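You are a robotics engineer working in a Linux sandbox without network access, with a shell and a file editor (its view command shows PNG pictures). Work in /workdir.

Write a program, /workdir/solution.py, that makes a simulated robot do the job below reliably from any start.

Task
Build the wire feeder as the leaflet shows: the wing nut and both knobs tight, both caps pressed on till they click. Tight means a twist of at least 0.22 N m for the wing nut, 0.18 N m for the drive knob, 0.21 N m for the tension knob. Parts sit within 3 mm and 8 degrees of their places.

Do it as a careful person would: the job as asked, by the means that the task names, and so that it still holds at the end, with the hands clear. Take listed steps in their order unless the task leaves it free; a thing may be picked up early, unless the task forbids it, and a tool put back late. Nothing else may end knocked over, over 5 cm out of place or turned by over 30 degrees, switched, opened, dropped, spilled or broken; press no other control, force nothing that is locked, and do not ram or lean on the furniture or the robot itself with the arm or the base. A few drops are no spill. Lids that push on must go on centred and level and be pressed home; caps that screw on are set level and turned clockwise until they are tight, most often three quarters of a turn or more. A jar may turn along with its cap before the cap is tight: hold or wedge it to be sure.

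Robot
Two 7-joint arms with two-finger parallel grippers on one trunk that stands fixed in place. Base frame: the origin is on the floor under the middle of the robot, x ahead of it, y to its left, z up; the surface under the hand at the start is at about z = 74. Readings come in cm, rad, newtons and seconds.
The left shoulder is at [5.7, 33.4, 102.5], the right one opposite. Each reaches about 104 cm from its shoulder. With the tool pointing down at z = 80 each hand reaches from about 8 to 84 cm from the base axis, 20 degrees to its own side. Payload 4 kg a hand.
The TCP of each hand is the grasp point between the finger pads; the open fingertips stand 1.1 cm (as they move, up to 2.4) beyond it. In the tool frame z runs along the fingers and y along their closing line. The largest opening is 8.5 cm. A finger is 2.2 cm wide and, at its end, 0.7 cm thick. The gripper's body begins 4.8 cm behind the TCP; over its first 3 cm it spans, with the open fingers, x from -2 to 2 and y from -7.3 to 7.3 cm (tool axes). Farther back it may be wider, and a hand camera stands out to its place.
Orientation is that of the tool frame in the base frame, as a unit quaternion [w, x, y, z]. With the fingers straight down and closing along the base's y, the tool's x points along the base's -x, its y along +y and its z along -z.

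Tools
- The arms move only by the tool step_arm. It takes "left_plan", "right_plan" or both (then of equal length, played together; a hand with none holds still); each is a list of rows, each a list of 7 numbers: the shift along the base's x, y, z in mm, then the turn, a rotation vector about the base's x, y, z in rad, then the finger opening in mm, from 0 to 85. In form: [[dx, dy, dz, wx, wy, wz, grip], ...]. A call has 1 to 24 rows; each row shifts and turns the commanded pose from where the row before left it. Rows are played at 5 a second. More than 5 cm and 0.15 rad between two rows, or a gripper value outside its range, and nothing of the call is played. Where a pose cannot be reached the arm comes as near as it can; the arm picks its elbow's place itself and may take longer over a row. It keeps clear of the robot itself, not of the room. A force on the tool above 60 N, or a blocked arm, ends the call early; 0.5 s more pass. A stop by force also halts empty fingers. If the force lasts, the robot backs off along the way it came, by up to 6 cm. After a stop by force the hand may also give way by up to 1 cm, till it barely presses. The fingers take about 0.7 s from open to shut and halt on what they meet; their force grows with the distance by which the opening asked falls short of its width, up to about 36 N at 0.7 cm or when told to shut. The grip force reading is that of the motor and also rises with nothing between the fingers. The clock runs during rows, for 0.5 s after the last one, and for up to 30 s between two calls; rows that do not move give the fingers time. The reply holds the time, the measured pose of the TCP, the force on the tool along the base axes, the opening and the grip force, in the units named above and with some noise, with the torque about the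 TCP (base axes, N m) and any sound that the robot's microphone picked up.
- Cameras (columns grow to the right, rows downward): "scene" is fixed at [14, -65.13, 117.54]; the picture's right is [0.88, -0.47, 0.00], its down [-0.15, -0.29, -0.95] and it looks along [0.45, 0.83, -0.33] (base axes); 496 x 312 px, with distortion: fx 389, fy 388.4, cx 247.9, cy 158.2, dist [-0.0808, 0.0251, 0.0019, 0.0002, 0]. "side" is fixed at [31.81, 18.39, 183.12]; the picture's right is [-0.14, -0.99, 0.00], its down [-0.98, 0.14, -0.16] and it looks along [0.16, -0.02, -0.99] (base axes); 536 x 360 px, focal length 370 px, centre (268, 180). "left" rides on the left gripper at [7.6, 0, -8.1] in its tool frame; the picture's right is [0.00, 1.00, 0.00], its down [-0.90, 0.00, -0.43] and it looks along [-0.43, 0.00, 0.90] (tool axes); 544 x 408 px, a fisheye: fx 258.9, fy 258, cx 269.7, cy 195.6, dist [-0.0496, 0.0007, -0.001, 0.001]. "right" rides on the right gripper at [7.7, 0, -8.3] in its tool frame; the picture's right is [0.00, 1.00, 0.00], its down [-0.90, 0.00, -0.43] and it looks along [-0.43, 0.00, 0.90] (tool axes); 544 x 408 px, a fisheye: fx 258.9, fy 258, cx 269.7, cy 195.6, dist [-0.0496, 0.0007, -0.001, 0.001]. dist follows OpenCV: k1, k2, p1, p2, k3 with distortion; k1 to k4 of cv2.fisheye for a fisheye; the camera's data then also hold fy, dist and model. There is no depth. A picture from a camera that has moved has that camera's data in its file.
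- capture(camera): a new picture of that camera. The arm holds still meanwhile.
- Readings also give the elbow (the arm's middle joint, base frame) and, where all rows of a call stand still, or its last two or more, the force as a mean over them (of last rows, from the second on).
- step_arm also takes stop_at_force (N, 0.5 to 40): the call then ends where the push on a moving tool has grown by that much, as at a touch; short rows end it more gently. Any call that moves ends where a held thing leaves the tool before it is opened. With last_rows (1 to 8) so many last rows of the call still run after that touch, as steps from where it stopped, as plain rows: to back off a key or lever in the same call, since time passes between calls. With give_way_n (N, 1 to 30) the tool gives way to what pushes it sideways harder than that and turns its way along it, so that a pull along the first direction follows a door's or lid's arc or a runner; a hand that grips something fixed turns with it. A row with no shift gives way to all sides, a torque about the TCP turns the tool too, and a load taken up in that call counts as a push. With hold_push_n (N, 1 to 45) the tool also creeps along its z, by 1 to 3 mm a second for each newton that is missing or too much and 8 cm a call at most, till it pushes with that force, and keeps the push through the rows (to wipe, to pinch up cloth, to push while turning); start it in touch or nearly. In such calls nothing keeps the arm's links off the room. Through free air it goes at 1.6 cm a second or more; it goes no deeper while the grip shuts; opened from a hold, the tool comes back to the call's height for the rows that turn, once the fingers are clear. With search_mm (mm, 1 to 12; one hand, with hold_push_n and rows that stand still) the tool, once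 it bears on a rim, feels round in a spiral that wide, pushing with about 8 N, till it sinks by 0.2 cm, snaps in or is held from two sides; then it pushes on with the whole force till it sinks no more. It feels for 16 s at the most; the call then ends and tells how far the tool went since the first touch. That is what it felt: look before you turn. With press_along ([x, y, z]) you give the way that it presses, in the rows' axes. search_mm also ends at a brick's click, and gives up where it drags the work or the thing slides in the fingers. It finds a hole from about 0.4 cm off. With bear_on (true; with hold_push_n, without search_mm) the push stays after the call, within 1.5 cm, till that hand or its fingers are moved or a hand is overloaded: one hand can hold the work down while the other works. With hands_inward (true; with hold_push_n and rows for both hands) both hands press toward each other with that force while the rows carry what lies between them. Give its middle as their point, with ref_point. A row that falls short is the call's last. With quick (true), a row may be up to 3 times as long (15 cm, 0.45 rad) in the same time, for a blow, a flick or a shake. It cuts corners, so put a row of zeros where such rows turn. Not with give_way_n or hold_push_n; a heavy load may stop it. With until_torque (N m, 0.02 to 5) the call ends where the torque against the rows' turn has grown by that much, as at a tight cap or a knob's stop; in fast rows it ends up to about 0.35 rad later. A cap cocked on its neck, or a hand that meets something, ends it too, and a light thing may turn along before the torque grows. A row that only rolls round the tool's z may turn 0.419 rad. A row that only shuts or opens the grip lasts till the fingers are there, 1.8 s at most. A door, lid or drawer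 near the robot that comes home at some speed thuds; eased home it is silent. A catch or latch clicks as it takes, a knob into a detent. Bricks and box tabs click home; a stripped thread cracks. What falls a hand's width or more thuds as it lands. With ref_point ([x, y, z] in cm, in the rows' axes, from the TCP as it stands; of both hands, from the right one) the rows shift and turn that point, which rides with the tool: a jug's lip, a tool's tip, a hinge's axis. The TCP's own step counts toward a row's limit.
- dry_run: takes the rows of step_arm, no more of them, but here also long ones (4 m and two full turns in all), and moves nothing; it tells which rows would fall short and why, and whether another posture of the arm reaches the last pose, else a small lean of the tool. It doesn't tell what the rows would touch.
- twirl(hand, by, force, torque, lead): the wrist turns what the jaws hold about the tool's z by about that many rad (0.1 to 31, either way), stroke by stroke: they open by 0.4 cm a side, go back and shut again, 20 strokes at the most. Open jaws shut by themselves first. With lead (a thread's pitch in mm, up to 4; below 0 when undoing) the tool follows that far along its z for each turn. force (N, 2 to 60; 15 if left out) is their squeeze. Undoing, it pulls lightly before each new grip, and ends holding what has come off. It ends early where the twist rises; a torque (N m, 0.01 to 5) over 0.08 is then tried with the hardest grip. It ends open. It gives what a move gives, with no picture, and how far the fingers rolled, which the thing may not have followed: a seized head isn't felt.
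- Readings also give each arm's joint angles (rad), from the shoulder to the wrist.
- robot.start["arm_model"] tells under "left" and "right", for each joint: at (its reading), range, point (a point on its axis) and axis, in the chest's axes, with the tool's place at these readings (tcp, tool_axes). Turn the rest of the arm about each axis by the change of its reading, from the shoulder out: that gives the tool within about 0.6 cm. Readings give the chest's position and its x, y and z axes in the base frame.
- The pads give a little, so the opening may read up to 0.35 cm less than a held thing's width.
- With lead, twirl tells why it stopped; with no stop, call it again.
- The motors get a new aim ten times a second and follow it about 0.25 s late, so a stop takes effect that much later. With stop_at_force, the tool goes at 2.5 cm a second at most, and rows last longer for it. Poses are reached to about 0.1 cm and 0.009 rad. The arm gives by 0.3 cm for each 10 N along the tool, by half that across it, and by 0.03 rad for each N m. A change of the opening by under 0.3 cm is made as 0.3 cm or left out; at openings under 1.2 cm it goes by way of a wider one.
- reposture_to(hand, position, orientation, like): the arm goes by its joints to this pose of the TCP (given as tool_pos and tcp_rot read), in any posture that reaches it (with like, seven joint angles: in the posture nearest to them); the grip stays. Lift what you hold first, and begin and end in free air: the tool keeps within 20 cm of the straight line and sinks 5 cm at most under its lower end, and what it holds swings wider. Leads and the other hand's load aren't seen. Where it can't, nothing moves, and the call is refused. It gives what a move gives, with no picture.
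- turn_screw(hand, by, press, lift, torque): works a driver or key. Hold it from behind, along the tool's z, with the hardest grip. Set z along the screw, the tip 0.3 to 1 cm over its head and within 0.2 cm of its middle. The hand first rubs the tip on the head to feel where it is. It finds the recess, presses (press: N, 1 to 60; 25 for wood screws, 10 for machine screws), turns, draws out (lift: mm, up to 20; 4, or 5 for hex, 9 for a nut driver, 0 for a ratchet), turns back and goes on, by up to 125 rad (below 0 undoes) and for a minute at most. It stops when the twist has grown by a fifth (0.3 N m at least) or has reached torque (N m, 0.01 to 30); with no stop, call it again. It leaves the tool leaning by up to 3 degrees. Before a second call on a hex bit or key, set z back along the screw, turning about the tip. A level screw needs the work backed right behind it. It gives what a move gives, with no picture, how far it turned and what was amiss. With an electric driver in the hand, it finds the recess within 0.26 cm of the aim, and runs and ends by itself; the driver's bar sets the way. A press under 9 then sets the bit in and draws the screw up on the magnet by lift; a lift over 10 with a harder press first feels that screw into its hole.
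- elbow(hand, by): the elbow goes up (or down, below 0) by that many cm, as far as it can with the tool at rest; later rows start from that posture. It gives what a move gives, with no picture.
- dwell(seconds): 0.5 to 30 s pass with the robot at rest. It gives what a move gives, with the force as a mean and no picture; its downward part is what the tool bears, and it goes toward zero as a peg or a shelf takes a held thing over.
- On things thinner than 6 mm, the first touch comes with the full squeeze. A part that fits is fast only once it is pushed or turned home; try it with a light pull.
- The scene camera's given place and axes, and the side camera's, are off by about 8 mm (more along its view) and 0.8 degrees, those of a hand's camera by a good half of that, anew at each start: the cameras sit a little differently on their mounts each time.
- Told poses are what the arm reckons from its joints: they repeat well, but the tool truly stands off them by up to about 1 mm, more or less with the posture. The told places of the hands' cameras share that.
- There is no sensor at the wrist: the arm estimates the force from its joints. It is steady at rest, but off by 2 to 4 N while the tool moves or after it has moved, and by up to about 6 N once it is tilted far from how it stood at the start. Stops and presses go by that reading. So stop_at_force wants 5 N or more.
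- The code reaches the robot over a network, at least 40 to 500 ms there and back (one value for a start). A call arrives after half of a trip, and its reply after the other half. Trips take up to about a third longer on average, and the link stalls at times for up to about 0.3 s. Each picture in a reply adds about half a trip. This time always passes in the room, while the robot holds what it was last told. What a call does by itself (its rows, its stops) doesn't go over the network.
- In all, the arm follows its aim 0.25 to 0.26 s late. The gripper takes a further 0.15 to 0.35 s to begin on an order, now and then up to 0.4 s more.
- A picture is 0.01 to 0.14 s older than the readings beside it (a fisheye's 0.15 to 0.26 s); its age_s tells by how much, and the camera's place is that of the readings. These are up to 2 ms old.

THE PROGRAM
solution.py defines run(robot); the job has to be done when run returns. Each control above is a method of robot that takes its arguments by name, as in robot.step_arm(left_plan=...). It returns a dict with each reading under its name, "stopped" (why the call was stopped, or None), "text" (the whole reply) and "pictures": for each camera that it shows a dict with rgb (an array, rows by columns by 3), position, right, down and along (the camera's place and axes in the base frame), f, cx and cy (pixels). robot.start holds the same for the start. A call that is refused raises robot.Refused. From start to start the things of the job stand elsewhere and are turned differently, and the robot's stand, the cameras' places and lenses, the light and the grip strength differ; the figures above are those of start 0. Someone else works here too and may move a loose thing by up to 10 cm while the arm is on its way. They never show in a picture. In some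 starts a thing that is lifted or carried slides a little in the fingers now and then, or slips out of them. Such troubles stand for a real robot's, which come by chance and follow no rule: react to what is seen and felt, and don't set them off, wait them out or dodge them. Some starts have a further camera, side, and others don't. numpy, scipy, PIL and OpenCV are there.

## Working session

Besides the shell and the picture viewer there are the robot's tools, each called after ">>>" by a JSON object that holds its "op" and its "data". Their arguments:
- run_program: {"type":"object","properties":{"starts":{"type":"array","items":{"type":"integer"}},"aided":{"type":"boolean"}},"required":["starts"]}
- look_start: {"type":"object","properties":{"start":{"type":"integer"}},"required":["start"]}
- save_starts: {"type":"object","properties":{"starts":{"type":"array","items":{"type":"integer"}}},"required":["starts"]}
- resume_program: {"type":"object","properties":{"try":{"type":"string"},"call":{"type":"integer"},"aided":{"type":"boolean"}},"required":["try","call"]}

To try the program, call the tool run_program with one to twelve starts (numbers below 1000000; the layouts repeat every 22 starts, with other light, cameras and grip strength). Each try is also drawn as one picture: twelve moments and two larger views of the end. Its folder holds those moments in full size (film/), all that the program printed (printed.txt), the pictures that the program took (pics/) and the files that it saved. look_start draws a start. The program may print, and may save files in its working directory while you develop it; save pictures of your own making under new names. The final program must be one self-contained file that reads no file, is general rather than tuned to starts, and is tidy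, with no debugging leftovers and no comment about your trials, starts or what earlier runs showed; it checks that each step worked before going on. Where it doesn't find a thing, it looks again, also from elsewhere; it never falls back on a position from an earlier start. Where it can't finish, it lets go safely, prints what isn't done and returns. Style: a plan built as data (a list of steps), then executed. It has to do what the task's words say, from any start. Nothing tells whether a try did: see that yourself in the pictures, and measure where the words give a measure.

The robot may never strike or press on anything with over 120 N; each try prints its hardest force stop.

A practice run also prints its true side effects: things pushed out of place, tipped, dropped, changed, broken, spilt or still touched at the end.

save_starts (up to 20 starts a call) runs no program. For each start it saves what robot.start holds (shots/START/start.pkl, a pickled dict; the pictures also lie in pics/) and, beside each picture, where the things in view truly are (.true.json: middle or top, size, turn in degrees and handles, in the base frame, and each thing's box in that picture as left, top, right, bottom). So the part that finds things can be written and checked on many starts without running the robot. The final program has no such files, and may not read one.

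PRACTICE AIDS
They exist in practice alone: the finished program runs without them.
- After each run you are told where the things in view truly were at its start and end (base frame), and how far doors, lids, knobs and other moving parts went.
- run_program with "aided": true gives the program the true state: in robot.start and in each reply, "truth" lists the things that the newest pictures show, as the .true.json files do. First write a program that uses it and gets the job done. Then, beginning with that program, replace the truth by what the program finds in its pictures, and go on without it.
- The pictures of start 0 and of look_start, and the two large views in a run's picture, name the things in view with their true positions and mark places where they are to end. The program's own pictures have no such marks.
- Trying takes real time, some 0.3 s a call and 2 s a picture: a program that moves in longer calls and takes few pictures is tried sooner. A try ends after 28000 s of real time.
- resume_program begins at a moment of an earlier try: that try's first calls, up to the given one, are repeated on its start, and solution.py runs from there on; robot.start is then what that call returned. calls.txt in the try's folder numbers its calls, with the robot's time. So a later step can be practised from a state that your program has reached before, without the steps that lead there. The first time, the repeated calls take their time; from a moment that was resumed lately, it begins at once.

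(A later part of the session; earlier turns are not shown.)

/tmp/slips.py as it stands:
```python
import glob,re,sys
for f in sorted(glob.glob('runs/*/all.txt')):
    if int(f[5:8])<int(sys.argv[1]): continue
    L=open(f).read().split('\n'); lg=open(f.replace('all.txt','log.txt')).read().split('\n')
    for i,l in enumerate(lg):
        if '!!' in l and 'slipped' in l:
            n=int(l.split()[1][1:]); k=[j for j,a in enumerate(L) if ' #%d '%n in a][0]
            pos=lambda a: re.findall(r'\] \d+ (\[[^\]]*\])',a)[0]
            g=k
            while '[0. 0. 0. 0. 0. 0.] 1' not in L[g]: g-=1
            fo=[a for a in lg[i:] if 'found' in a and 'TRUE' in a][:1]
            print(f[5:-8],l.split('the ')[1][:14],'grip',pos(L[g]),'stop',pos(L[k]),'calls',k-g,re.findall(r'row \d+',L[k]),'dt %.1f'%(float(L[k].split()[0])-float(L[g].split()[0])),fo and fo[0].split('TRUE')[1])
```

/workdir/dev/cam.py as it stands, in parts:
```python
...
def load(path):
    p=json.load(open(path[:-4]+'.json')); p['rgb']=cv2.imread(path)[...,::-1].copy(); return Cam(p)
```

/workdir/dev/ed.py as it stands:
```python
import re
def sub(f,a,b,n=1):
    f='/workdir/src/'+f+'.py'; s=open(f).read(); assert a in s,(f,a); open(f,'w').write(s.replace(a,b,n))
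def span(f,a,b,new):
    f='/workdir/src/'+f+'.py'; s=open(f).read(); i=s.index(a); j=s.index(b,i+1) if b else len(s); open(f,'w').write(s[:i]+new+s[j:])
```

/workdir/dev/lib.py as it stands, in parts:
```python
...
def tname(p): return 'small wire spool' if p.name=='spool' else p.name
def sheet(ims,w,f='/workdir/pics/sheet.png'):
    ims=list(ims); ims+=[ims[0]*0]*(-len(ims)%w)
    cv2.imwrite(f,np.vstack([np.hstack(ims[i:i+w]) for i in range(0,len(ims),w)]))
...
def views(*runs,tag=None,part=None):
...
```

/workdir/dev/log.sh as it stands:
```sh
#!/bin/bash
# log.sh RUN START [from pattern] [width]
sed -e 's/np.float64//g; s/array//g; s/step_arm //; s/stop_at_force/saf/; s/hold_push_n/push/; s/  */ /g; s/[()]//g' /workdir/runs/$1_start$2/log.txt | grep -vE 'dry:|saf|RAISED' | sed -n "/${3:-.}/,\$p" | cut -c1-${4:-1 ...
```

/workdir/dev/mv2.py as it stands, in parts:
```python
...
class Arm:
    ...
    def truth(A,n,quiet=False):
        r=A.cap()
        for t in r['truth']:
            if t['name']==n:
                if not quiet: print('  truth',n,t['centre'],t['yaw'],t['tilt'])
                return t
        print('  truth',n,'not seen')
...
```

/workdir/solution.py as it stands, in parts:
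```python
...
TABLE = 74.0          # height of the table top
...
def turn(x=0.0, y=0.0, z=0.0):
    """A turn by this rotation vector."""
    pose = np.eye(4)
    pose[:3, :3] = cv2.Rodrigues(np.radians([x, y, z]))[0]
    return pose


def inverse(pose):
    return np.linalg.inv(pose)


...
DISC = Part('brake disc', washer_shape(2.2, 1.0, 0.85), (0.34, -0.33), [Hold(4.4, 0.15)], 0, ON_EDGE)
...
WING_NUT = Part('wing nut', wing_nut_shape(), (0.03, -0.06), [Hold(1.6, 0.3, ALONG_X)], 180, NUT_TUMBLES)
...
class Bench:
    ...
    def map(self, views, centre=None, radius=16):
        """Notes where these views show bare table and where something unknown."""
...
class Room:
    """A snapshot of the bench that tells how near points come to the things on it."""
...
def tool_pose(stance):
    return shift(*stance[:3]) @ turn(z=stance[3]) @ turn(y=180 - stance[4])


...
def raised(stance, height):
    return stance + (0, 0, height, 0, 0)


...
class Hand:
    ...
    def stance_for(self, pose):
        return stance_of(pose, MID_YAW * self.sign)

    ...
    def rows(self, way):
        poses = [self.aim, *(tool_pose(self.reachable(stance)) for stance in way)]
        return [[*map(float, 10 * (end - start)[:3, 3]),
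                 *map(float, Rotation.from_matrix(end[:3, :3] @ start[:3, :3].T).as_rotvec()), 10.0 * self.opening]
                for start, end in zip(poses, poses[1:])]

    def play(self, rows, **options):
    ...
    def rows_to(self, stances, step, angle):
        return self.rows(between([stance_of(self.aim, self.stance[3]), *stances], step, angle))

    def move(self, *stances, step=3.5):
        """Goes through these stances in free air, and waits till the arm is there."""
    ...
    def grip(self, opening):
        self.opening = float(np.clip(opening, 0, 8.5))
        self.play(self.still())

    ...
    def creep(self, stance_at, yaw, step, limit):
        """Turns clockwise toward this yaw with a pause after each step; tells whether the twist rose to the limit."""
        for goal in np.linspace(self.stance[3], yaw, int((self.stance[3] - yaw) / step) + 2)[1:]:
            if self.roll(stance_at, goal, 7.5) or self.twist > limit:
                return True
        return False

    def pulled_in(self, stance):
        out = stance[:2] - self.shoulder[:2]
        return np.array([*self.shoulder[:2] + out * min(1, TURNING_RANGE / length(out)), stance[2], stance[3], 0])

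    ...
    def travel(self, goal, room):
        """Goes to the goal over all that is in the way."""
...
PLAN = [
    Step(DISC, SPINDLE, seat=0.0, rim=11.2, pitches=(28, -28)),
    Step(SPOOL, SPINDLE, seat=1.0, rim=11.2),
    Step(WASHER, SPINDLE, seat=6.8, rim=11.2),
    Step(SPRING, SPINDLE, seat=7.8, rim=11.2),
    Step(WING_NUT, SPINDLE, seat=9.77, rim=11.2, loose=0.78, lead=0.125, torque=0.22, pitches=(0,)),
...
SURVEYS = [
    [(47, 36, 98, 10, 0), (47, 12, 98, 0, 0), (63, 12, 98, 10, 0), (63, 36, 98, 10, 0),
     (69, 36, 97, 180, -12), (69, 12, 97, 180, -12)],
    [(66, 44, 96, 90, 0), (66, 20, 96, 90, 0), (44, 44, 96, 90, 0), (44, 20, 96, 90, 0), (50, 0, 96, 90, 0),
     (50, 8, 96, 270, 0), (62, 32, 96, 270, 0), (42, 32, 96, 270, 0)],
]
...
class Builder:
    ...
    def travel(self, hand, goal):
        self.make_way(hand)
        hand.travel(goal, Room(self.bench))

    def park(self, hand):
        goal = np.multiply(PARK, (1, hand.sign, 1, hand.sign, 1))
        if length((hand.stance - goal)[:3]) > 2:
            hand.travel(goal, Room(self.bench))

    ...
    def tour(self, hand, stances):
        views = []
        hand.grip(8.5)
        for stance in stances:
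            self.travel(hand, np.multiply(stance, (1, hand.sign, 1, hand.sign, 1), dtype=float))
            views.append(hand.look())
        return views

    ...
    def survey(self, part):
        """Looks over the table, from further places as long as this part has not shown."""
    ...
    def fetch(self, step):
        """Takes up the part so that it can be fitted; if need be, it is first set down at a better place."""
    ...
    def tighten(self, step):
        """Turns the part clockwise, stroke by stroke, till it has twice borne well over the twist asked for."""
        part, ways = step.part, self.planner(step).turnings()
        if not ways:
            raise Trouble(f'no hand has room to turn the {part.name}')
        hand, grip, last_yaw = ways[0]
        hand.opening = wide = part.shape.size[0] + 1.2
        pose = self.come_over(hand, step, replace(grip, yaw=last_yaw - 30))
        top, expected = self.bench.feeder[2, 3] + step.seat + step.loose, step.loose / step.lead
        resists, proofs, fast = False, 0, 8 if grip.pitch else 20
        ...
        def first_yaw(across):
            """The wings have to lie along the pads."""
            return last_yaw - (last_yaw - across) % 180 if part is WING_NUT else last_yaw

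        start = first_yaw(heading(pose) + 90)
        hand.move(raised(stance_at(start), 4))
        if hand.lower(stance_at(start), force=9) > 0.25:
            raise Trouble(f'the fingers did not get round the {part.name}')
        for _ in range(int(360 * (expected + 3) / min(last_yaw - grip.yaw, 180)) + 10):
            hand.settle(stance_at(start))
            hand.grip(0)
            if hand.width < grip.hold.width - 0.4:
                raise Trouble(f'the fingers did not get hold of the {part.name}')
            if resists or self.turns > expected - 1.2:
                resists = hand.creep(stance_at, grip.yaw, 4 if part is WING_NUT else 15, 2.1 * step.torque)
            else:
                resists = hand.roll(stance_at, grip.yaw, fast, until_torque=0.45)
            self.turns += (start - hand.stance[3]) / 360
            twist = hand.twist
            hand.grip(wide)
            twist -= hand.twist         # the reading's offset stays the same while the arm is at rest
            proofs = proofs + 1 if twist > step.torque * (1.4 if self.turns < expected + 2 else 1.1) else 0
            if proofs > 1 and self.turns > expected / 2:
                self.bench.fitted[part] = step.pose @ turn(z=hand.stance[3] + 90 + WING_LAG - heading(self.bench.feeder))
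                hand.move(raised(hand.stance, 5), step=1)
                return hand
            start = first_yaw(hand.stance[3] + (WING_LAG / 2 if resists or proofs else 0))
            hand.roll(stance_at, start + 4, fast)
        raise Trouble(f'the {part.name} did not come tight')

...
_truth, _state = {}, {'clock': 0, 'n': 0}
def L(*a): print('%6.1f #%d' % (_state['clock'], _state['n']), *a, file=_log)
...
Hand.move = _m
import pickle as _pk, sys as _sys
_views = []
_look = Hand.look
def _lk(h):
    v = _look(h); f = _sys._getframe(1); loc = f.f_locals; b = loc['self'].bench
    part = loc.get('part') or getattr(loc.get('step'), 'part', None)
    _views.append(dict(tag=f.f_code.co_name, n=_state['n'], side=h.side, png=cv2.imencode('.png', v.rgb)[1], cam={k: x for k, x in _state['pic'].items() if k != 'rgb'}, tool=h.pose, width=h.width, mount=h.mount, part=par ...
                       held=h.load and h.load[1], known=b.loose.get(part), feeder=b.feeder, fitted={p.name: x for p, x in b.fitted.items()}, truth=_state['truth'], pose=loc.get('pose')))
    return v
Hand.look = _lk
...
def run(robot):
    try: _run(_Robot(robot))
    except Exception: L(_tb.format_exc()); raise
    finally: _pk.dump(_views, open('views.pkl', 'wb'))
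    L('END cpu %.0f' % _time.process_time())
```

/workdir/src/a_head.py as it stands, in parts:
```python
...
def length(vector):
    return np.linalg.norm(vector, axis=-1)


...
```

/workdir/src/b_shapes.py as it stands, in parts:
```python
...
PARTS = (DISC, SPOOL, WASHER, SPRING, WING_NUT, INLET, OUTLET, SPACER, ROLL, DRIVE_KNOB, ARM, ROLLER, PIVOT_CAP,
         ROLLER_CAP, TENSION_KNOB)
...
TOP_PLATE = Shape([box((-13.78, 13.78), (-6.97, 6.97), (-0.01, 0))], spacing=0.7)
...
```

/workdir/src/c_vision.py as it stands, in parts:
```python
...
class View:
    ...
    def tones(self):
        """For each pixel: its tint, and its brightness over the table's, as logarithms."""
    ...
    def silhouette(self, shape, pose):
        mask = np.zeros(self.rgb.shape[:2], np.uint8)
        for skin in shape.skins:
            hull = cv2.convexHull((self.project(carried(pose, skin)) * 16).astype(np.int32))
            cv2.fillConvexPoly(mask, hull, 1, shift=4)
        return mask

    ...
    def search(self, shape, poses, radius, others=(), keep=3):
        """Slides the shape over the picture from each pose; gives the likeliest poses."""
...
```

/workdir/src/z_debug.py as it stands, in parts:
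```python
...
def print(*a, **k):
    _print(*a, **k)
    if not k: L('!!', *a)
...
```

View /workdir/pics/sheet.png

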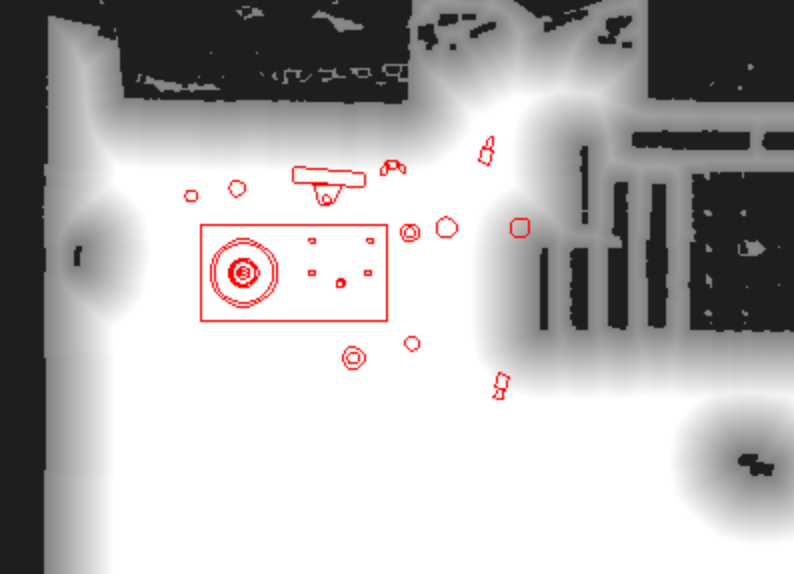

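```bash
cd /workdir; cat > /tmp/e.py <<'E'
exec(open('dev/ed.py').read())
span('g_build','            if resists or self.turns > expected - 1.2:','            else:\n                resists = hand.roll','''            limit = step.torque * (1.85 if self.turns < expected + 1.5 else 1.4)      # weak fingers slip early
            if resists or self.turns > expected - 1.1:
                resists = hand.creep(stance_at, grip.yaw, 4 if part is WING_NUT else 7, limit)
''')
span('g_build','            proofs = proofs + 1 if','                self.bench.fitted[part] = step.pose @ turn(z=hand','''            proofs += twist > 0.75 * limit and self.turns > expected / 2
            if proofs == 3:
''')
sub('g_build','till it has twice borne','till it has three times borne')
sub('g_build','min(last_yaw - grip.yaw, 180)) + 10)','min(last_yaw - grip.yaw, 180)) + 20)')
sub('z_debug',"import pickle as _pk, sys as _sys\n","""import pickle as _pk, sys as _sys
_benches = []
def _snap(b, step, why): _benches.append(dict(why=why, n=_state['n'], part=step.part.name, bare=b.bare.copy(), gap=b.gap.astype(np.float16), front=b.front, feeder=b.feeder, loose={p.name: x for p, x in b.loose.items()}, fitted={p.name: x for p, x in b.fitted.items()}))
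_choose = Builder.choose
def _ch(b, step, *a, **k):
    try: return _choose(b, step, *a, **k)
    except Trouble: _snap(b.bench, step, 'choose'); raise
Builder.choose = _ch
""")
sub('z_debug',"finally: _pk.dump(_views, open('views.pkl', 'wb'))","finally: _pk.dump(_views, open('views.pkl', 'wb')); _pk.dump(_benches, open('benches.pkl', 'wb'))")
E
python3 /tmp/e.py
cat > dev/mk.sh <<'E'
#!/bin/bash
cd /workdir; if [ "$1" = final ]; then cat src/[a-y]_*.py > solution.py; else cat src/*.py ${1:+dev/h_$1.py} > solution.py; fi; python3 -m py_compile solution.py && wc -l solution.py
E
cat > dev/h_scatter.py <<'E'


# harness: let every part go somewhere on its way, then look at the table from everywhere
def _drop_on_way(b, step, move, rng):
    hand = move.hand; rows = []
    class Rec:
        def __getattr__(s, n): raise AssertionError
    aim, mv = hand.aim, hand.move
    def rec(*st, step=3.5):
        r = hand.rows_to(st, step, 7.5); rows.append(r)
        hand.aim = tool_pose(st[-1])
    hand.move = rec
    target = inverse(b.bench.feeder) @ move.target
    hand.travel(raised(hand.stance_for(move.target @ inverse(hand.load[1])), step.rim + 0.7 - target[2, 3]), Room(b.bench))
    del hand.move; hand.aim = aim
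    k = rng.integers(2, sum(map(len, rows))); K = k
    for r in rows:
        if k >= len(r): hand.play(r); k -= len(r); continue
        hand.load = None; hand.opening = hand.width + 1.5
        hand.play((r[:max(k - 1, 0)] + [[*x[:6], 10 * hand.opening] for x in r[max(k - 1, 0):k + 3]])[-24:] if k < 20 else r[:k - 1] + [[*x[:6], 10 * hand.opening] for x in r[k - 1:k + 3]])
        break
    L('DROPPED', step.part.name, K, sum(map(len, rows)), hand.stance)
    hand.move(raised(hand.stance, 3))
def _run(robot):
    b = Builder(robot); rng = np.random.default_rng(int(1000 * robot.start['left_tool_pos'][0]))
    b.survey(DISC)
    for step in PLAN:
        try:
            if step.part in b.bench.loose: _drop_on_way(b, step, b.fetch(step), rng)
        except Trouble as t:
            L('!!', t)
            for h in b.hands:
                h.load = None; h.grip(h.width + 1); h.move(raised(h.stance, 6))
        b.bench.loose.pop(step.part, None)
    Room.lift = lambda s, pts, m: TABLE + 18 - pts[:, 2].min()
    for stances in SURVEYS:
        for hand in b.hands: b.tour(hand, stances)
    for hand in b.hands:
        x, y = hand.pulled_in(np.array([*b.bench.feeder[:3, 3], 0, 0]))[:2]
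        b.tour(hand, [(x, y * hand.sign, 96, yaw, 0) for yaw in (270, 180, 90, 0)])
    for hand in b.hands: b.park(hand)
    _pk.dump(_truth, open('truth.pkl', 'wb'))
E
dev/mk.sh scatter
```

```text
1749 solution.py
```

>>> {"op": "run_program", "data": {"starts": [5,6,7,8,9,10], "aided": true}}

```text
start 5: the program ran to its end; ended at 668 s after 356 calls; force stops 0; side effects: none; picture: runs/028_start5/film.png
truly, at the start (base frame, cm): brake disc middle [72.7, 24.5, 74.5], turned -165.0 degrees; small wire spool middle [42.9, 30.5, 76.9], turned 96.0 degrees; spool washer middle [58.7, 30.2, 74.5], turned -42.0 degrees; brake spring middle [75.2, 36.1, 75.0], turned -27.0 degrees; inlet guide middle [57.5, -12.5, 75.3], turned -38.0 degrees; outlet guide middle [50.0, -15.3, 75.3], turned -40.0 degrees; shaft spacer middle [73.1, -8.6, 74.5], turned 94.0 degrees; drive roll middle [55.3, -20.8, 74.6], turned 176.0 degrees; pressure arm middle [74.1, 9.9, 75.5], turned 65.0 degrees; pressure roller middle [41.8, -15.3, 74.6], turned 76.0 degrees; wing nut middle [67.7, 31.1, 74.8], turned 26.0 degrees; drive knob middle [44.3, 12.7, 75.4], turned -20.0 degrees; roller cap middle [68.4, -6.7, 74.7], turned 78.0 degrees; pivot cap middle [63.3, -13.1, 74.8], turned 31.0 degrees; tension knob middle [79.6, -20.8, 75.5], turned 33.0 degrees; short tube middle [54.3, -28.7, 75.2], turned 0.0 degrees
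truly, at the end (base frame, cm): brake disc middle [70.8, 24.1, 74.5], turned -167.0 degrees; small wire spool middle [52.8, 20.4, 81.7], turned 81.0 degrees; spool washer middle [58.5, 30.1, 74.5], turned -39.0 degrees; brake spring middle [70.3, 14.3, 74.9], turned -150.0 degrees; inlet guide middle [39.4, -5.7, 74.8], turned -72.0 degrees; outlet guide middle [48.9, -18.1, 75.1], turned -117.0 degrees; shaft spacer middle [62.0, -9.1, 75.1], turned 17.0 degrees; drive roll middle [55.4, -20.7, 74.6], turned 175.0 degrees; pressure arm middle [69.7, 11.9, 76.1], turned 150.0 degrees; pressure roller middle [59.8, -1.0, 79.4], turned 72.0 degrees; wing nut middle [60.2, 22.7, 79.8], turned 139.0 degrees; drive knob middle [55.0, 10.3, 80.2], turned -83.0 degrees; roller cap middle [58.5, 2.0, 79.5], turned 94.0 degrees; pivot cap middle [54.5, 0.0, 79.6], turned -34.0 degrees; tension knob middle [60.1, -15.3, 75.4], turned -21.0 degrees; magnet middle [47.5, 52.0, 75.7], turned -90.0 degrees

start 6: the program ran to its end; ended at 638 s after 359 calls; force stops 0; side effects: none; picture: runs/028_start6/film.png
truly, at the start (base frame, cm): brake disc middle [54.3, 35.7, 74.5], turned 113.0 degrees; small wire spool middle [61.0, 25.4, 76.9], turned -82.0 degrees; spool washer middle [74.3, 21.3, 74.5], turned -31.0 degrees; brake spring middle [73.8, 30.3, 75.0], turned 51.0 degrees; inlet guide middle [41.8, 0.2, 75.3], turned -144.0 degrees; outlet guide middle [61.0, -26.8, 75.3], turned 109.0 degrees; shaft spacer middle [74.9, -9.0, 74.5], turned 8.0 degrees; drive roll middle [82.3, -27.2, 74.6], turned 15.0 degrees; pressure arm middle [73.9, 4.2, 75.5], turned -51.0 degrees; pressure roller middle [45.5, -27.2, 74.6], turned -105.0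 degrees; wing nut middle [51.5, 26.3, 74.8], turned -164.0 degrees; drive knob middle [45.8, 11.3, 75.4], turned -111.0 degrees; roller cap middle [50.7, -22.0, 74.7], turned -152.0 degrees; pivot cap middle [65.9, -21.9, 74.8], turned 66.0 degrees; tension knob middle [70.4, -28.1, 75.5], turned -44.0 degrees; feeder base middle [57.0, 4.0, 82.0], turned -90.0 degrees
truly, at the end (base frame, cm): brake disc middle [55.8, 15.6, 79.3], turned 53.0 degrees; small wire spool middle [59.6, 22.6, 79.1], turned -76.0 degrees; spool washer middle [74.4, 21.2, 74.5], turned -28.0 degrees; brake spring middle [73.8, 30.1, 75.0], turned 61.0 degrees; inlet guide middle [55.5, 1.9, 80.1], turned -102.0 degrees; outlet guide middle [55.2, -24.8, 74.8], turned -29.0 degrees; shaft spacer middle [67.1, -13.2, 74.5], turned -8.0 degrees; drive roll middle [61.7, -18.9, 74.6], turned 34.0 degrees; pressure arm middle [69.1, 6.8, 75.5], turned -51.0 degrees; pressure roller middle [52.0, -14.9, 74.6], turned -120.0 degrees; wing nut middle [55.0, 22.5, 74.7], turned -81.0 degrees; drive knob middle [45.7, 11.3, 75.4], turned -104.0 degrees; roller cap middle [45.7, -18.3, 74.7], turned 126.0 degrees; pivot cap middle [61.8, 1.2, 80.7], turned 94.0 degrees; tension knob middle [69.7, -24.1, 75.5], turned 129.0 degrees; magnet middle [47.5, 47.0, 75.7], turned -90.0 degrees

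start 7: the program ran to its end; ended at 618 s after 351 calls; force stops 0; side effects: none; picture: runs/028_start7/film.png
truly, at the start (base frame, cm): brake disc middle [72.5, 20.4, 74.5], turned -172.0 degrees; small wire spool middle [61.2, 27.3, 76.9], turned 22.0 degrees; spool washer middle [43.3, 33.6, 74.5], turned 157.0 degrees; brake spring middle [72.6, 29.9, 75.0], turned 26.0 degrees; inlet guide middle [72.1, -15.4, 75.3], turned 164.0 degrees; outlet guide middle [53.6, -21.1, 75.3], turned -132.0 degrees; shaft spacer middle [61.7, -28.0, 74.5], turned -152.0 degrees; drive roll middle [35.7, -16.6, 74.6], turned -167.0 degrees; pressure arm middle [73.1, -1.1, 75.5], turned -140.0 degrees; pressure roller middle [40.3, -2.2, 74.6], turned -157.0 degrees; wing nut middle [77.7, 7.9, 74.8], turned 10.0 degrees; drive knob middle [71.6, -28.6, 75.4], turned 147.0 degrees; roller cap middle [69.6, -23.4, 74.7], turned -19.0 degrees; pivot cap middle [63.4, -14.7, 74.8], turned 16.0 degrees; tension knob middle [71.4, 11.9, 75.5], turned -109.0 degrees; short tube middle [54.3, -33.7, 75.2], turned 0.0 degrees
truly, at the end (base frame, cm): brake disc middle [60.3, 19.5, 76.1], turned 66.0 degrees; small wire spool middle [61.2, 27.3, 76.9], turned 23.0 degrees; spool washer middle [50.6, 21.9, 74.5], turned 151.0 degrees; brake spring middle [63.7, 26.0, 79.4], turned 35.0 degrees; inlet guide middle [64.1, -18.5, 75.8], turned 95.0 degrees; outlet guide middle [58.5, -15.4, 75.3], turned 92.0 degrees; shaft spacer middle [61.3, -27.7, 74.5], turned -156.0 degrees; drive roll middle [35.5, -16.6, 74.6], turned -174.0 degrees; pressure arm middle [70.6, -1.6, 75.5], turned -141.0 degrees; pressure roller middle [40.1, -2.2, 74.6],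 turned -156.0 degrees; wing nut middle [72.8, 27.5, 75.0], turned -68.0 degrees; drive knob middle [68.1, -30.4, 75.3], turned -128.0 degrees; roller cap middle [61.8, -17.1, 74.8], turned 103.0 degrees; pivot cap middle [57.0, -3.3, 79.6], turned 7.0 degrees; tension knob middle [59.6, -5.7, 80.2], turned -116.0 degrees; magnet middle [47.5, 47.0, 75.7], turned -90.0 degrees

start 8: the program ran to its end; ended at 699 s after 357 calls; force stops 0; side effects: none; picture: runs/028_start8/film.png
truly, at the start (base frame, cm): brake disc middle [68.5, 27.2, 74.5], turned -26.0 degrees; small wire spool middle [44.7, 27.1, 76.9], turned -58.0 degrees; spool washer middle [69.2, 35.1, 74.5], turned -103.0 degrees; brake spring middle [54.4, 30.0, 75.0], turned -22.0 degrees; inlet guide middle [50.4, -18.8, 75.3], turned -95.0 degrees; outlet guide middle [67.3, -30.9, 75.3], turned -103.0 degrees; shaft spacer middle [69.5, 12.3, 74.5], turned -15.0 degrees; drive roll middle [55.4, -29.0, 74.6], turned 111.0 degrees; pressure arm middle [71.6, -4.0, 75.5], turned 60.0 degrees; pressure roller middle [66.5, -15.5, 74.6], turned -146.0 degrees; wing nut middle [67.5, 18.6, 74.8], turned -78.0 degrees; drive knob middle [46.7, -13.5, 75.4], turned -77.0 degrees; roller cap middle [46.0, -20.5, 74.7], turned -127.0 degrees; pivot cap middle [80.5, -25.4, 74.8], turned -147.0 degrees; tension knob middle [78.7, -16.5, 75.5], turned 4.0 degrees; magnet middle [47.5, 47.0, 75.7], turned -90.0 degrees
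truly, at the end (base frame, cm): brake disc middle [62.4, 23.7, 74.5], turned -50.0 degrees; small wire spool middle [43.1, 33.9, 76.9], turned -57.0 degrees; spool washer middle [64.0, 30.5, 74.5], turned -101.0 degrees; brake spring middle [54.6, 28.0, 75.0], turned -11.0 degrees; inlet guide middle [53.2, -1.7, 80.1], turned -96.0 degrees; outlet guide middle [63.9, -26.5, 75.3], turned -104.0 degrees; shaft spacer middle [55.5, -3.0, 79.3], turned 25.0 degrees; drive roll middle [55.6, -29.0, 74.6], turned 101.0 degrees; pressure arm middle [54.8, -14.7, 75.5], turned -8.0 degrees; pressure roller middle [64.7, -16.1, 74.6], turned -150.0 degrees; wing nut middle [55.0, 25.7, 75.0], turned -6.0 degrees; drive knob middle [36.8, -10.9, 75.3], turned 107.0 degrees; roller cap middle [47.0, -17.6, 74.7], turned -15.0 degrees; pivot cap middle [57.9, -18.7, 74.8], turned -146.0 degrees; tension knob middle [84.9, -11.5, 75.5], turned -145.0 degrees; magnet middle [47.5, 47.0, 75.7], turned -90.0 degrees

start 9: the program ran to its end; ended at 621 s after 351 calls; force stops 0; side effects: none; picture: runs/028_start9/film.png
truly, at the start (base frame, cm): brake disc middle [73.3, 29.4, 74.5], turned -53.0 degrees; small wire spool middle [57.6, 25.1, 76.9], turned 98.0 degrees; spool washer middle [35.8, 11.2, 74.5], turned -100.0 degrees; brake spring middle [38.2, -5.0, 75.0], turned 147.0 degrees; inlet guide middle [79.1, -21.4, 75.3], turned -39.0 degrees; outlet guide middle [75.9, -12.4, 75.3], turned 176.0 degrees; shaft spacer middle [72.9, -23.8, 74.5], turned -54.0 degrees; drive roll middle [67.6, -24.8, 74.6], turned -49.0 degrees; pressure arm middle [72.7, -6.1, 75.5], turned -5.0 degrees; pressure roller middle [44.8, -23.6, 74.6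], turned -66.0 degrees; wing nut middle [69.7, 4.7, 74.8], turned -164.0 degrees; drive knob middle [69.7, -35.2, 75.4], turned -126.0 degrees; roller cap middle [79.2, 10.8, 74.7], turned 147.0 degrees; pivot cap middle [55.3, -25.9, 74.8], turned 143.0 degrees; tension knob middle [60.4, -28.9, 75.5], turned 103.0 degrees; magnet middle [47.5, 42.0, 75.7], turned -90.0 degrees
truly, at the end (base frame, cm): brake disc middle [60.1, 16.5, 74.5], turned -86.0 degrees; small wire spool middle [57.8, 24.7, 76.9], turned 98.0 degrees; spool washer middle [41.8, 12.6, 74.5], turned -102.0 degrees; brake spring middle [44.3, -1.3, 75.0], turned 142.0 degrees; inlet guide middle [73.6, -26.1, 74.8], turned 134.0 degrees; outlet guide middle [57.6, -18.9, 75.3], turned -11.0 degrees; shaft spacer middle [76.1, -24.7, 74.5], turned -49.0 degrees; drive roll middle [67.6, -24.8, 74.6], turned -50.0 degrees; pressure arm middle [58.4, -8.3, 81.9], turned -62.0 degrees; pressure roller middle [52.9, -14.4, 79.4], turned -88.0 degrees; wing nut middle [70.1, -21.0, 74.8], turned -174.0 degrees; drive knob middle [65.0, -27.7, 75.2], turned 30.0 degrees; roller cap middle [52.7, -4.1, 79.6], turned 50.0 degrees; pivot cap middle [55.3, -25.7, 74.8], turned 148.0 degrees; tension knob middle [60.5, -26.6, 75.5], turned 108.0 degrees; magnet middle [47.5, 42.0, 75.7], turned -90.0 degrees

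start 10: the program ran to its end; ended at 670 s after 371 calls; force stops 0; side effects: none; picture: runs/028_start10/film.png
truly, at the start (base frame, cm): brake disc middle [66.5, 13.9, 74.5], turned -118.0 degrees; small wire spool middle [33.4, 16.0, 76.9], turned 144.0 degrees; spool washer middle [46.5, 22.1, 74.5], turned -14.0 degrees; brake spring middle [70.4, 20.7, 75.0], turned -82.0 degrees; inlet guide middle [61.1, -33.8, 75.3], turned -39.0 degrees; outlet guide middle [59.7, -29.2, 75.3], turned -14.0 degrees; shaft spacer middle [62.2, -23.7, 74.5], turned -79.0 degrees; drive roll middle [51.3, -27.4, 74.6], turned -171.0 degrees; pressure arm middle [69.1, -9.6, 75.5], turned -91.0 degrees; pressure roller middle [43.5, -34.8, 74.6], turned 14.0 degrees; wing nut middle [40.2, 3.1, 74.8], turned 5.0 degrees; drive knob middle [37.7, -7.4, 75.4], turned -13.0 degrees; roller cap middle [74.5, -11.9, 74.7], turned 2.0 degrees; pivot cap middle [72.4, -30.6, 74.8], turned -82.0 degrees; tension knob middle [73.9, -21.7, 75.5], turned -128.0 degrees; feeder base middle [57.0, -6.0, 82.0], turned -90.0 degrees
truly, at the end (base frame, cm): brake disc middle [59.5, 16.5, 74.5], turned 170.0 degrees; small wire spool middle [53.6, 6.0, 81.7], turned 139.0 degrees; spool washer middle [51.5, 13.2, 74.5], turned -13.0 degrees; brake spring middle [70.3, 20.7, 75.0], turned -90.0 degrees; inlet guide middle [62.6, -28.8, 75.8], turned 145.0 degrees; outlet guide middle [59.1, -26.6, 75.3], turned -37.0 degrees; shaft spacer middle [59.1, -23.1, 74.5], turned -81.0 degrees; drive roll middle [51.3, -27.3, 74.6], turned 179.0 degrees; pressure arm middle [59.2, -15.5, 80.3], turned 24.0 degrees; pressure roller middle [43.6, -34.7, 74.6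], turned 23.0 degrees; wing nut middle [48.7, 7.2, 75.0], turned -71.0 degrees; drive knob middle [32.2, -10.0, 75.2], turned -171.0 degrees; roller cap middle [72.7, -12.8, 74.7], turned 4.0 degrees; pivot cap middle [62.1, -15.2, 79.6], turned -60.0 degrees; tension knob middle [61.3, -22.1, 75.4], turned -112.0 degrees; magnet middle [47.5, 37.0, 75.7], turned -90.0 degrees
```

```bash
cd /workdir; cat > /tmp/t.py <<'E'
exec(open('/workdir/dev/lib.py').read())
import re
for s in range(5,11):
    T=pickle.load(open(f'runs/028_start{s}/truth.pkl','rb')); lg=open(f'runs/028_start{s}/log.txt').read()
    o=[]
    for p in PARTS:
        t=T[tname(p)]; m=re.search(r'DROPPED %s (\d+) (\d+)'%p.name,lg)
        o.append('%s:%s/%s:%d%s'%(p.name.split()[0][:3]+p.name.split()[-1][:1],*(m.groups() if m else '--'),t['tilt'],'' if t['foot_top_z'][0]<74.2 else '@%.1f'%(t['foot_top_z'][0]-74)))
    print(s,*o); print('   ',re.findall('!! (.*)',lg))
ims=[]
for s in range(5,11):
    D=views(f'028_start{s}',tag='tour'); d=D[-5]; ims.append(d['v'].rgb[:260,:,::-1])
sheet(ims,2)
E
python3 /tmp/t.py
```

```text
5 brad:4/26:0 spos:15/21:0@4.8 spow:4/18:0 bras:20/24:90 winn:13/23:0@4.8 inlg:16/20:90 outg:11/15:39 shas:8/21:90 drir:-/-:0 drik:9/15:180@4.8 prea:9/39:109 prer:16/20:180@4.8 pivc:15/21:180@4.8 rolc:19/20:0@4.8 tenk:16/25:68
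    ['the drive roll slipped out of the fingers']
6 brad:22/32:0@4.8 spos:9/19:33 spow:2/21:0 bras:2/23:0 winn:13/20:123 inlg:12/15:0@4.8 outg:27/30:90 shas:6/22:0 drir:17/31:0 drik:2/17:0 prea:6/30:0 prer:11/22:0 pivc:19/20:0@6.0 rolc:13/19:180 tenk:11/20:180
    []
7 brad:9/26:116 spos:5/20:0 spow:12/24:0 bras:10/24:0@4.4 winn:-/-:0 inlg:8/28:90 outg:12/14:0 shas:3/20:0 drir:2/19:0 drik:5/23:90 prea:4/21:0 prer:3/17:0 pivc:12/18:0@4.8 rolc:9/21:90 tenk:24/26:68@3.8
    ['the wing nut got away between the fingers']
8 brad:11/29:0 spos:-/-:0 spow:7/25:0 bras:5/21:0 winn:-/-:0 inlg:15/22:0@4.8 outg:6/20:0 shas:22/23:0@4.8 drir:-/-:0 drik:14/16:90 prea:28/38:0 prer:5/17:0 pivc:16/30:0 rolc:8/19:180 tenk:-/-:90
    ['the spool is not where it was', 'the wing nut got away between the fingers', 'the drive roll slipped out of the fingers', 'the tension knob slipped out of the fingers']
9 brad:16/31:0 spos:5/21:0 spow:-/-:0 bras:8/21:0 winn:-/-:90 inlg:7/27:90 outg:18/28:180 shas:-/-:0 drir:2/19:0 drik:7/23:73 prea:22/30:11@5.3 prer:11/19:0@4.8 pivc:3/19:0 rolc:31/33:90@4.5 tenk:6/17:0
    ['the spool washer is not where it was', 'the wing nut slipped out of the fingers', 'the shaft spacer is not where it was']
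10 brad:15/29:180 spos:19/26:0@4.8 spow:10/23:0 bras:2/23:0 winn:11/21:180 inlg:9/22:90 outg:8/18:0 shas:2/15:0 drir:2/15:0 drik:10/17:72 prea:20/37:0@4.8 prer:2/21:0 pivc:15/21:0@4.8 rolc:4/17:0 tenk:13/16:69
    []
```

View /workdir/pics/sheet.png

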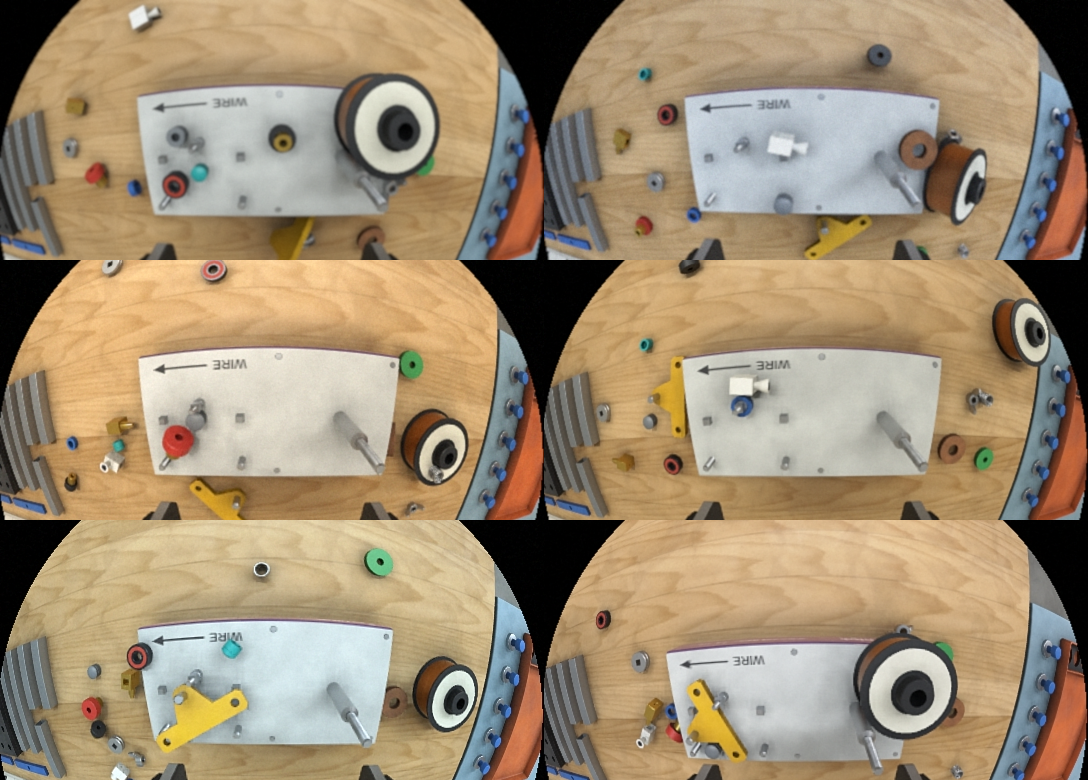

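```bash
cd /workdir; python3 /tmp/slips.py 28; for s in 7 8; do dev/log.sh 028 $s 'WING NUT' 190 | head -14; done
```

```text
028_start5 drive roll sli grip [55.3, -20.77, 76.53] stop [55.3, -20.82, 81.55] calls 1 ['row 3'] dt 1.6 []
028_start8 drive roll sli grip [55.55, -28.84, 76.5] stop [55.51, -28.79, 82.51] calls 1 ['row 3'] dt 1.8 []
028_start8 tension knob s grip [78.41, -16.58, 77.96] stop [78.43, -16.63, 83.02] calls 1 ['row 3'] dt 1.7 []
028_start9 wing nut slipp grip [68.82, -17.32, 76.68] stop [68.85, -17.3, 82.03] calls 1 ['row 3'] dt 1.3 []
 186.1 #102 WING NUT plan 0.4s left stage cost 3.4 [ 77.68 7.6 76.61 100.68 -20. ] [ 72.9 29.88 76.69 255. -20. ] [ 71.96 26.34 76.32 255. -57. ]
 191.0 #104 locate True 0.58 [77.64 7.89 74.8 ] 90 99 TRUE [77.7, 7.9, 74.8] yaw 10.0 tilt 90
 198.1 #108 take True w 3.6
 219.4 #116 !! the wing nut got away between the fingers
 233.1 #124 INLET GUIDE plan 0.1s right final cost 2.3 [ 71.2 -15.03 77.61 -197.37 -10. ] [ 56.93 1.09 82.38 -89.86 -10. ] 
 240.2 #127 locate True 0.56 [ 72.02 -15.29 75.3 ] 0 164 TRUE [72.1, -15.4, 75.3] yaw 164.0 tilt 0
 246.5 #132 held 0.55 [0.07, 0.03, 0.01], [ 72.09, -15.33, 75.3 ], 164.5 TRUE [72.1, -15.4, 75.3] yaw 164.0 tilt 0
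 246.5 #132 take True w 1.6
 250.2 #134 DROPPED inlet guide 8 28 [ 61.85 -12.76 87.54 -169.33 0.22]
 250.9 #136 OUTLET GUIDE plan 0.0s right final cost 0.2 [ 54.31 -20.29 77.45 -130.27 0. ] [ 56.95 -7.05 82.23 -89.86 0. ] 
 253.4 #138 locate True 0.69 [ 53.61 -20.92 75.3 ] 0 -131 TRUE [53.6, -21.1, 75.3] yaw -132.0 tilt 0
 259.7 #143 held 0.64 [ 0.02, -0.01, -0. ], [ 53.61, -20.9 , 75.3 ], -131.4 TRUE [53.6, -21.0, 75.3] yaw -132.0 tilt 0
 259.7 #143 take True w 1.6
 263.7 #145 DROPPED outlet guide 12 14 [ 56.93 -6.96 85.65 -89.68 0.24]
 207.0 #107 WING NUT plan 0.5s left stage cost 0.4 [ 67.02 18.54 76.37 193.77 0. ] [ 52.27 24.96 76.45 195. 0. ] [ 55.64 25.86 76.78 195. 33. ]
 210.8 #109 locate True 0.57 [67.42 18.51 74.8 ] 90 13 TRUE [67.5, 18.6, 74.8] yaw -78.0 tilt 90
 218.7 #113 take True w 3.6
 236.0 #120 !! the wing nut got away between the fingers
 242.3 #126 INLET GUIDE plan 0.1s left final cost 1.7 [ 50.33 -19.4 77.45 79.22 0. ] [56.95 1.29 82.19 90.02 0. ] 
 252.0 #130 locate True 0.58 [ 50.35 -18.77 75.3 ] 0 -96 TRUE [50.4, -18.8, 75.3] yaw -95.0 tilt 0
 259.2 #135 held 0.6 [-0.03, 0.07, 0. ], [ 50.28, -18.73, 75.3 ], -95.9 TRUE [50.4, -18.8, 75.3] yaw -96.0 tilt 0
 259.2 #135 take True w 1.6
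 264.7 #137 DROPPED inlet guide 15 22 [56.93 1.3 88.01 89.84 -0.24]
 272.4 #141 OUTLET GUIDE plan 0.0s right final cost 0.5 [ 67.52 -29.91 77.45 -102.06 0. ] [ 56.96 -7.11 82.19 -89.98 0. ] 
 277.6 #143 locate True 0.58 [ 67.25 -30.71 75.3 ] 0 -103 TRUE [67.3, -30.9, 75.3] yaw -103.0 tilt 0
 285.7 #149 held 0.6 [ 0.02, -0.03, 0. ], [ 67.23, -30.68, 75.3 ], -103.1 TRUE [67.2, -30.9, 75.3] yaw -103.0 tilt 0
 285.7 #149 take True w 1.6
 290.1 #151 DROPPED outlet guide 6 20 [ 62.48 -21.23 82.64 -98.03 -0.15]
```

```bash
cd /workdir; grep -E ' #(10[7-9]|11[0-9]) ' runs/028_start7/all.txt | sed 's/  */ /g' | cut -c1-190; echo; grep -E ' #(11[2-9]|12[0-2]) ' runs/028_start8/all.txt | sed 's/  */ /g' | cut -c1-190
```

```text
 196.7 #107 step_arm {} [ 0. 0. 0. 0. 0. -0.] 1 [77.73, 7.63, 76.62] F [-1.7, -0.2, 0.9] T [0.08, -0.45, -0.11] w 5.05 0.1
 198.1 #108 step_arm {} [0. 0. 0. 0. 0. 0.] 1 [77.7, 7.6, 76.62] F [-2.0, -0.5, 0.5] T [0.08, -0.32, -0.12] w 3.6 28.5
 199.3 #109 step_arm {} [ 0.02 -0.09 57.91 -0. -0. 0. ] 3 [77.65, 7.54, 82.37] F [-2.4, -0.1, -2.4] T [0.01, -0.06, 0.09] w 3.6 28.6
 204.7 #110 step_arm {} [-130.72 158.82 23.56 0.35 0.06 1.66] 24 [64.63, 23.52, 84.72] F [-0.8, -0.2, -1.2] T [0.03, -0.38, -0.35] w 3.6 28.1
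 208.1 #111 step_arm {} [ 82.78 64.26 -31.28 0.34 -0.09 1.06] 13 [73.05, 29.84, 81.66] F [-2.3, 2.0, -0.3] T [-0.35, -0.42, -0.31] w 3.6 28.5
 208.8 #112 step_arm {} [-0.48 0.15 -9.32 -0. -0. 0. ] 1 [72.96, 29.97, 80.71] F [-1.3, 1.1, -0.3] T [-0.12, -0.34, -0.39] w 3.6 29.1
 212.4 #113 step_arm {'stop_at_force': 6} [ -0.21 -0.24 -43.03 -0. -0. 0. ] 15 [72.95, 29.98, 76.62] F [-1.9, 1.4, 2.6] T [-0.2, -0.26, -0.16] w 3.6 28.8
 213.4 #114 step_arm {} [0. 0. 0. 0. 0. 0.] 1 [72.95, 29.93, 76.53] F [-2.1, 0.0, 1.9] T [-0.03, -0.07, -0.12] w 3.88 0.0
 218.0 #115 step_arm {} [ 1.5 3.67 2.22 -0.76 0.21 -0. ] 20 [73.04, 30.29, 76.57] F [-1.1, -1.1, -0.7] T [0.03, -0.16, -0.01] w 3.88 0.0
 219.4 #116 step_arm {} [0. 0. 0. 0. 0. 0.] 1 [73.06, 30.32, 76.7] F [-1.0, -0.8, 1.5] T [0.1, -0.24, -0.08] w 1.55 28.4
 220.6 #117 step_arm {} [0. 0. 0. 0. 0. 0.] 1 [73.06, 30.33, 76.66] F [-1.2, -0.9, 1.1] T [0.23, -0.15, -0.1] w 2.55 0.1
 221.7 #118 step_arm {} [ 0.19 0.62 60.54 0. -0. 0. ] 2 [73.0, 30.4, 82.6] F [-1.5, 0.7, -1.8] T [-0.32, -0.14, 0.02] w 2.55 0.1
 222.4 #119 step_arm {} [0. 0. 0. 0. 0. 0.] 1 [36.01, -41.99, 101.92] F [0.3, 0.1, 0.1] T [0.26, -0.02, -0.02] w 8.53 0.0

 216.9 #112 step_arm {} [ 0. 0. 0. -0. -0. -0.] 1 [67.0, 18.42, 76.41] F [0.4, 0.7, 1.1] T [0.1, 0.16, 0.07] w 4.97 0.0
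 218.7 #113 step_arm {} [0. 0. 0. 0. 0. 0.] 1 [67.0, 18.42, 76.41] F [0.3, 0.7, 1.2] T [0.09, 0.14, 0.06] w 3.6 32.6
 220.3 #114 step_arm {} [-0.05 0.06 72.6 -0. 0. -0. ] 4 [67.0, 18.4, 83.64] F [0.5, 0.6, -1.2] T [-0.05, 0.25, -0.03] w 3.6 32.9
 223.3 #115 step_arm {} [-147.33 65.52 -22.32 -0. -0. 0.04] 11 [52.33, 24.94, 81.48] F [0.4, 0.6, 0.9] T [-0.04, 0.16, 0.04] w 3.6 33.0
 224.2 #116 step_arm {} [-0.19 0.08 -9.41 -0. -0. 0. ] 1 [52.21, 24.95, 80.46] F [0.2, -0.4, 1.3] T [0.22, 0.14, 0.18] w 3.6 33.0
 228.0 #117 step_arm {'stop_at_force': 6} [ 0.17 0.05 -42.91 -0. -0. 0. ] 15 [52.26, 24.95, 76.38] F [-1.2, 1.4, 5.3] T [-0.11, 0.07, 0.05] w 3.6 32.8
 229.7 #118 step_arm {} [0. 0. 0. 0. 0. 0.] 1 [52.25, 24.95, 76.39] F [0.0, 0.8, -0.1] T [-0.06, 0.0, 0.04] w 3.96 0.1
 234.5 #119 step_arm {} [-10.35 -3.01 1.89 0.23 -0.85 -0. ] 20 [51.26, 24.64, 76.36] F [1.0, 1.2, 1.8] T [-0.22, 0.25, 0.1] w 3.96 0.6
 236.0 #120 step_arm {} [0. 0. 0. 0. 0. 0.] 1 [51.25, 24.6, 76.47] F [0.6, 1.7, 1.3] T [-0.06, -0.05, -0.04] w 1.6 32.7
 237.4 #121 step_arm {} [0. 0. 0. 0. 0. 0.] 1 [51.26, 24.69, 76.46] F [-0.1, 2.1, 2.6] T [0.05, 0.0, 0.08] w 2.56 0.1
 238.6 #122 step_arm {} [ 0.2 0.32 60.87 0. -0. -0. ] 2 [51.25, 24.68, 82.46] F [-0.3, 1.6, -2.0] T [-0.12, -0.01, 0.03] w 2.56 0.0
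```

```bash
cd /workdir; cat > /tmp/t.py <<'E'
exec(open('/workdir/dev/lib.py').read())
ims=[]
for s in range(5,11):
    D=views(f'028_start{s}',tag='tour'); d=D[-5]; v=d['v']; F=d['feeder']
    inside=cv2.erode(v.silhouette(TOP_PLATE,F),np.ones((5,5)))>0
    t=v.tones-np.median(v.tones[inside],axis=0)
    g=np.hypot(*[length(x) for x in v.slopes])
    m=(length(t[...,:2])>.1)|(abs(t[...,2])>.35)|(g>.03)
    print(np.percentile(g[inside],[50,70,80]).round(3))
    im=v.rgb[...,::-1].copy(); o=im.copy(); o[m&inside]=(0,0,255); o[(g>.018)&~m&inside]=(0,255,255)
    ims.append(np.hstack([im[70:230,125:405],o[70:230,125:405]]))
sheet([cv2.resize(i,None,fx=1.2,fy=1.2) for i in ims],2)
E
python3 /tmp/t.py
```

```text
[0.01 0.03 0.05]
[0.01 0.01 0.02]
[0.01 0.01 0.02]
[0.01 0.01 0.01]
[0.01 0.02 0.03]
[0.01 0.03 0.06]
```

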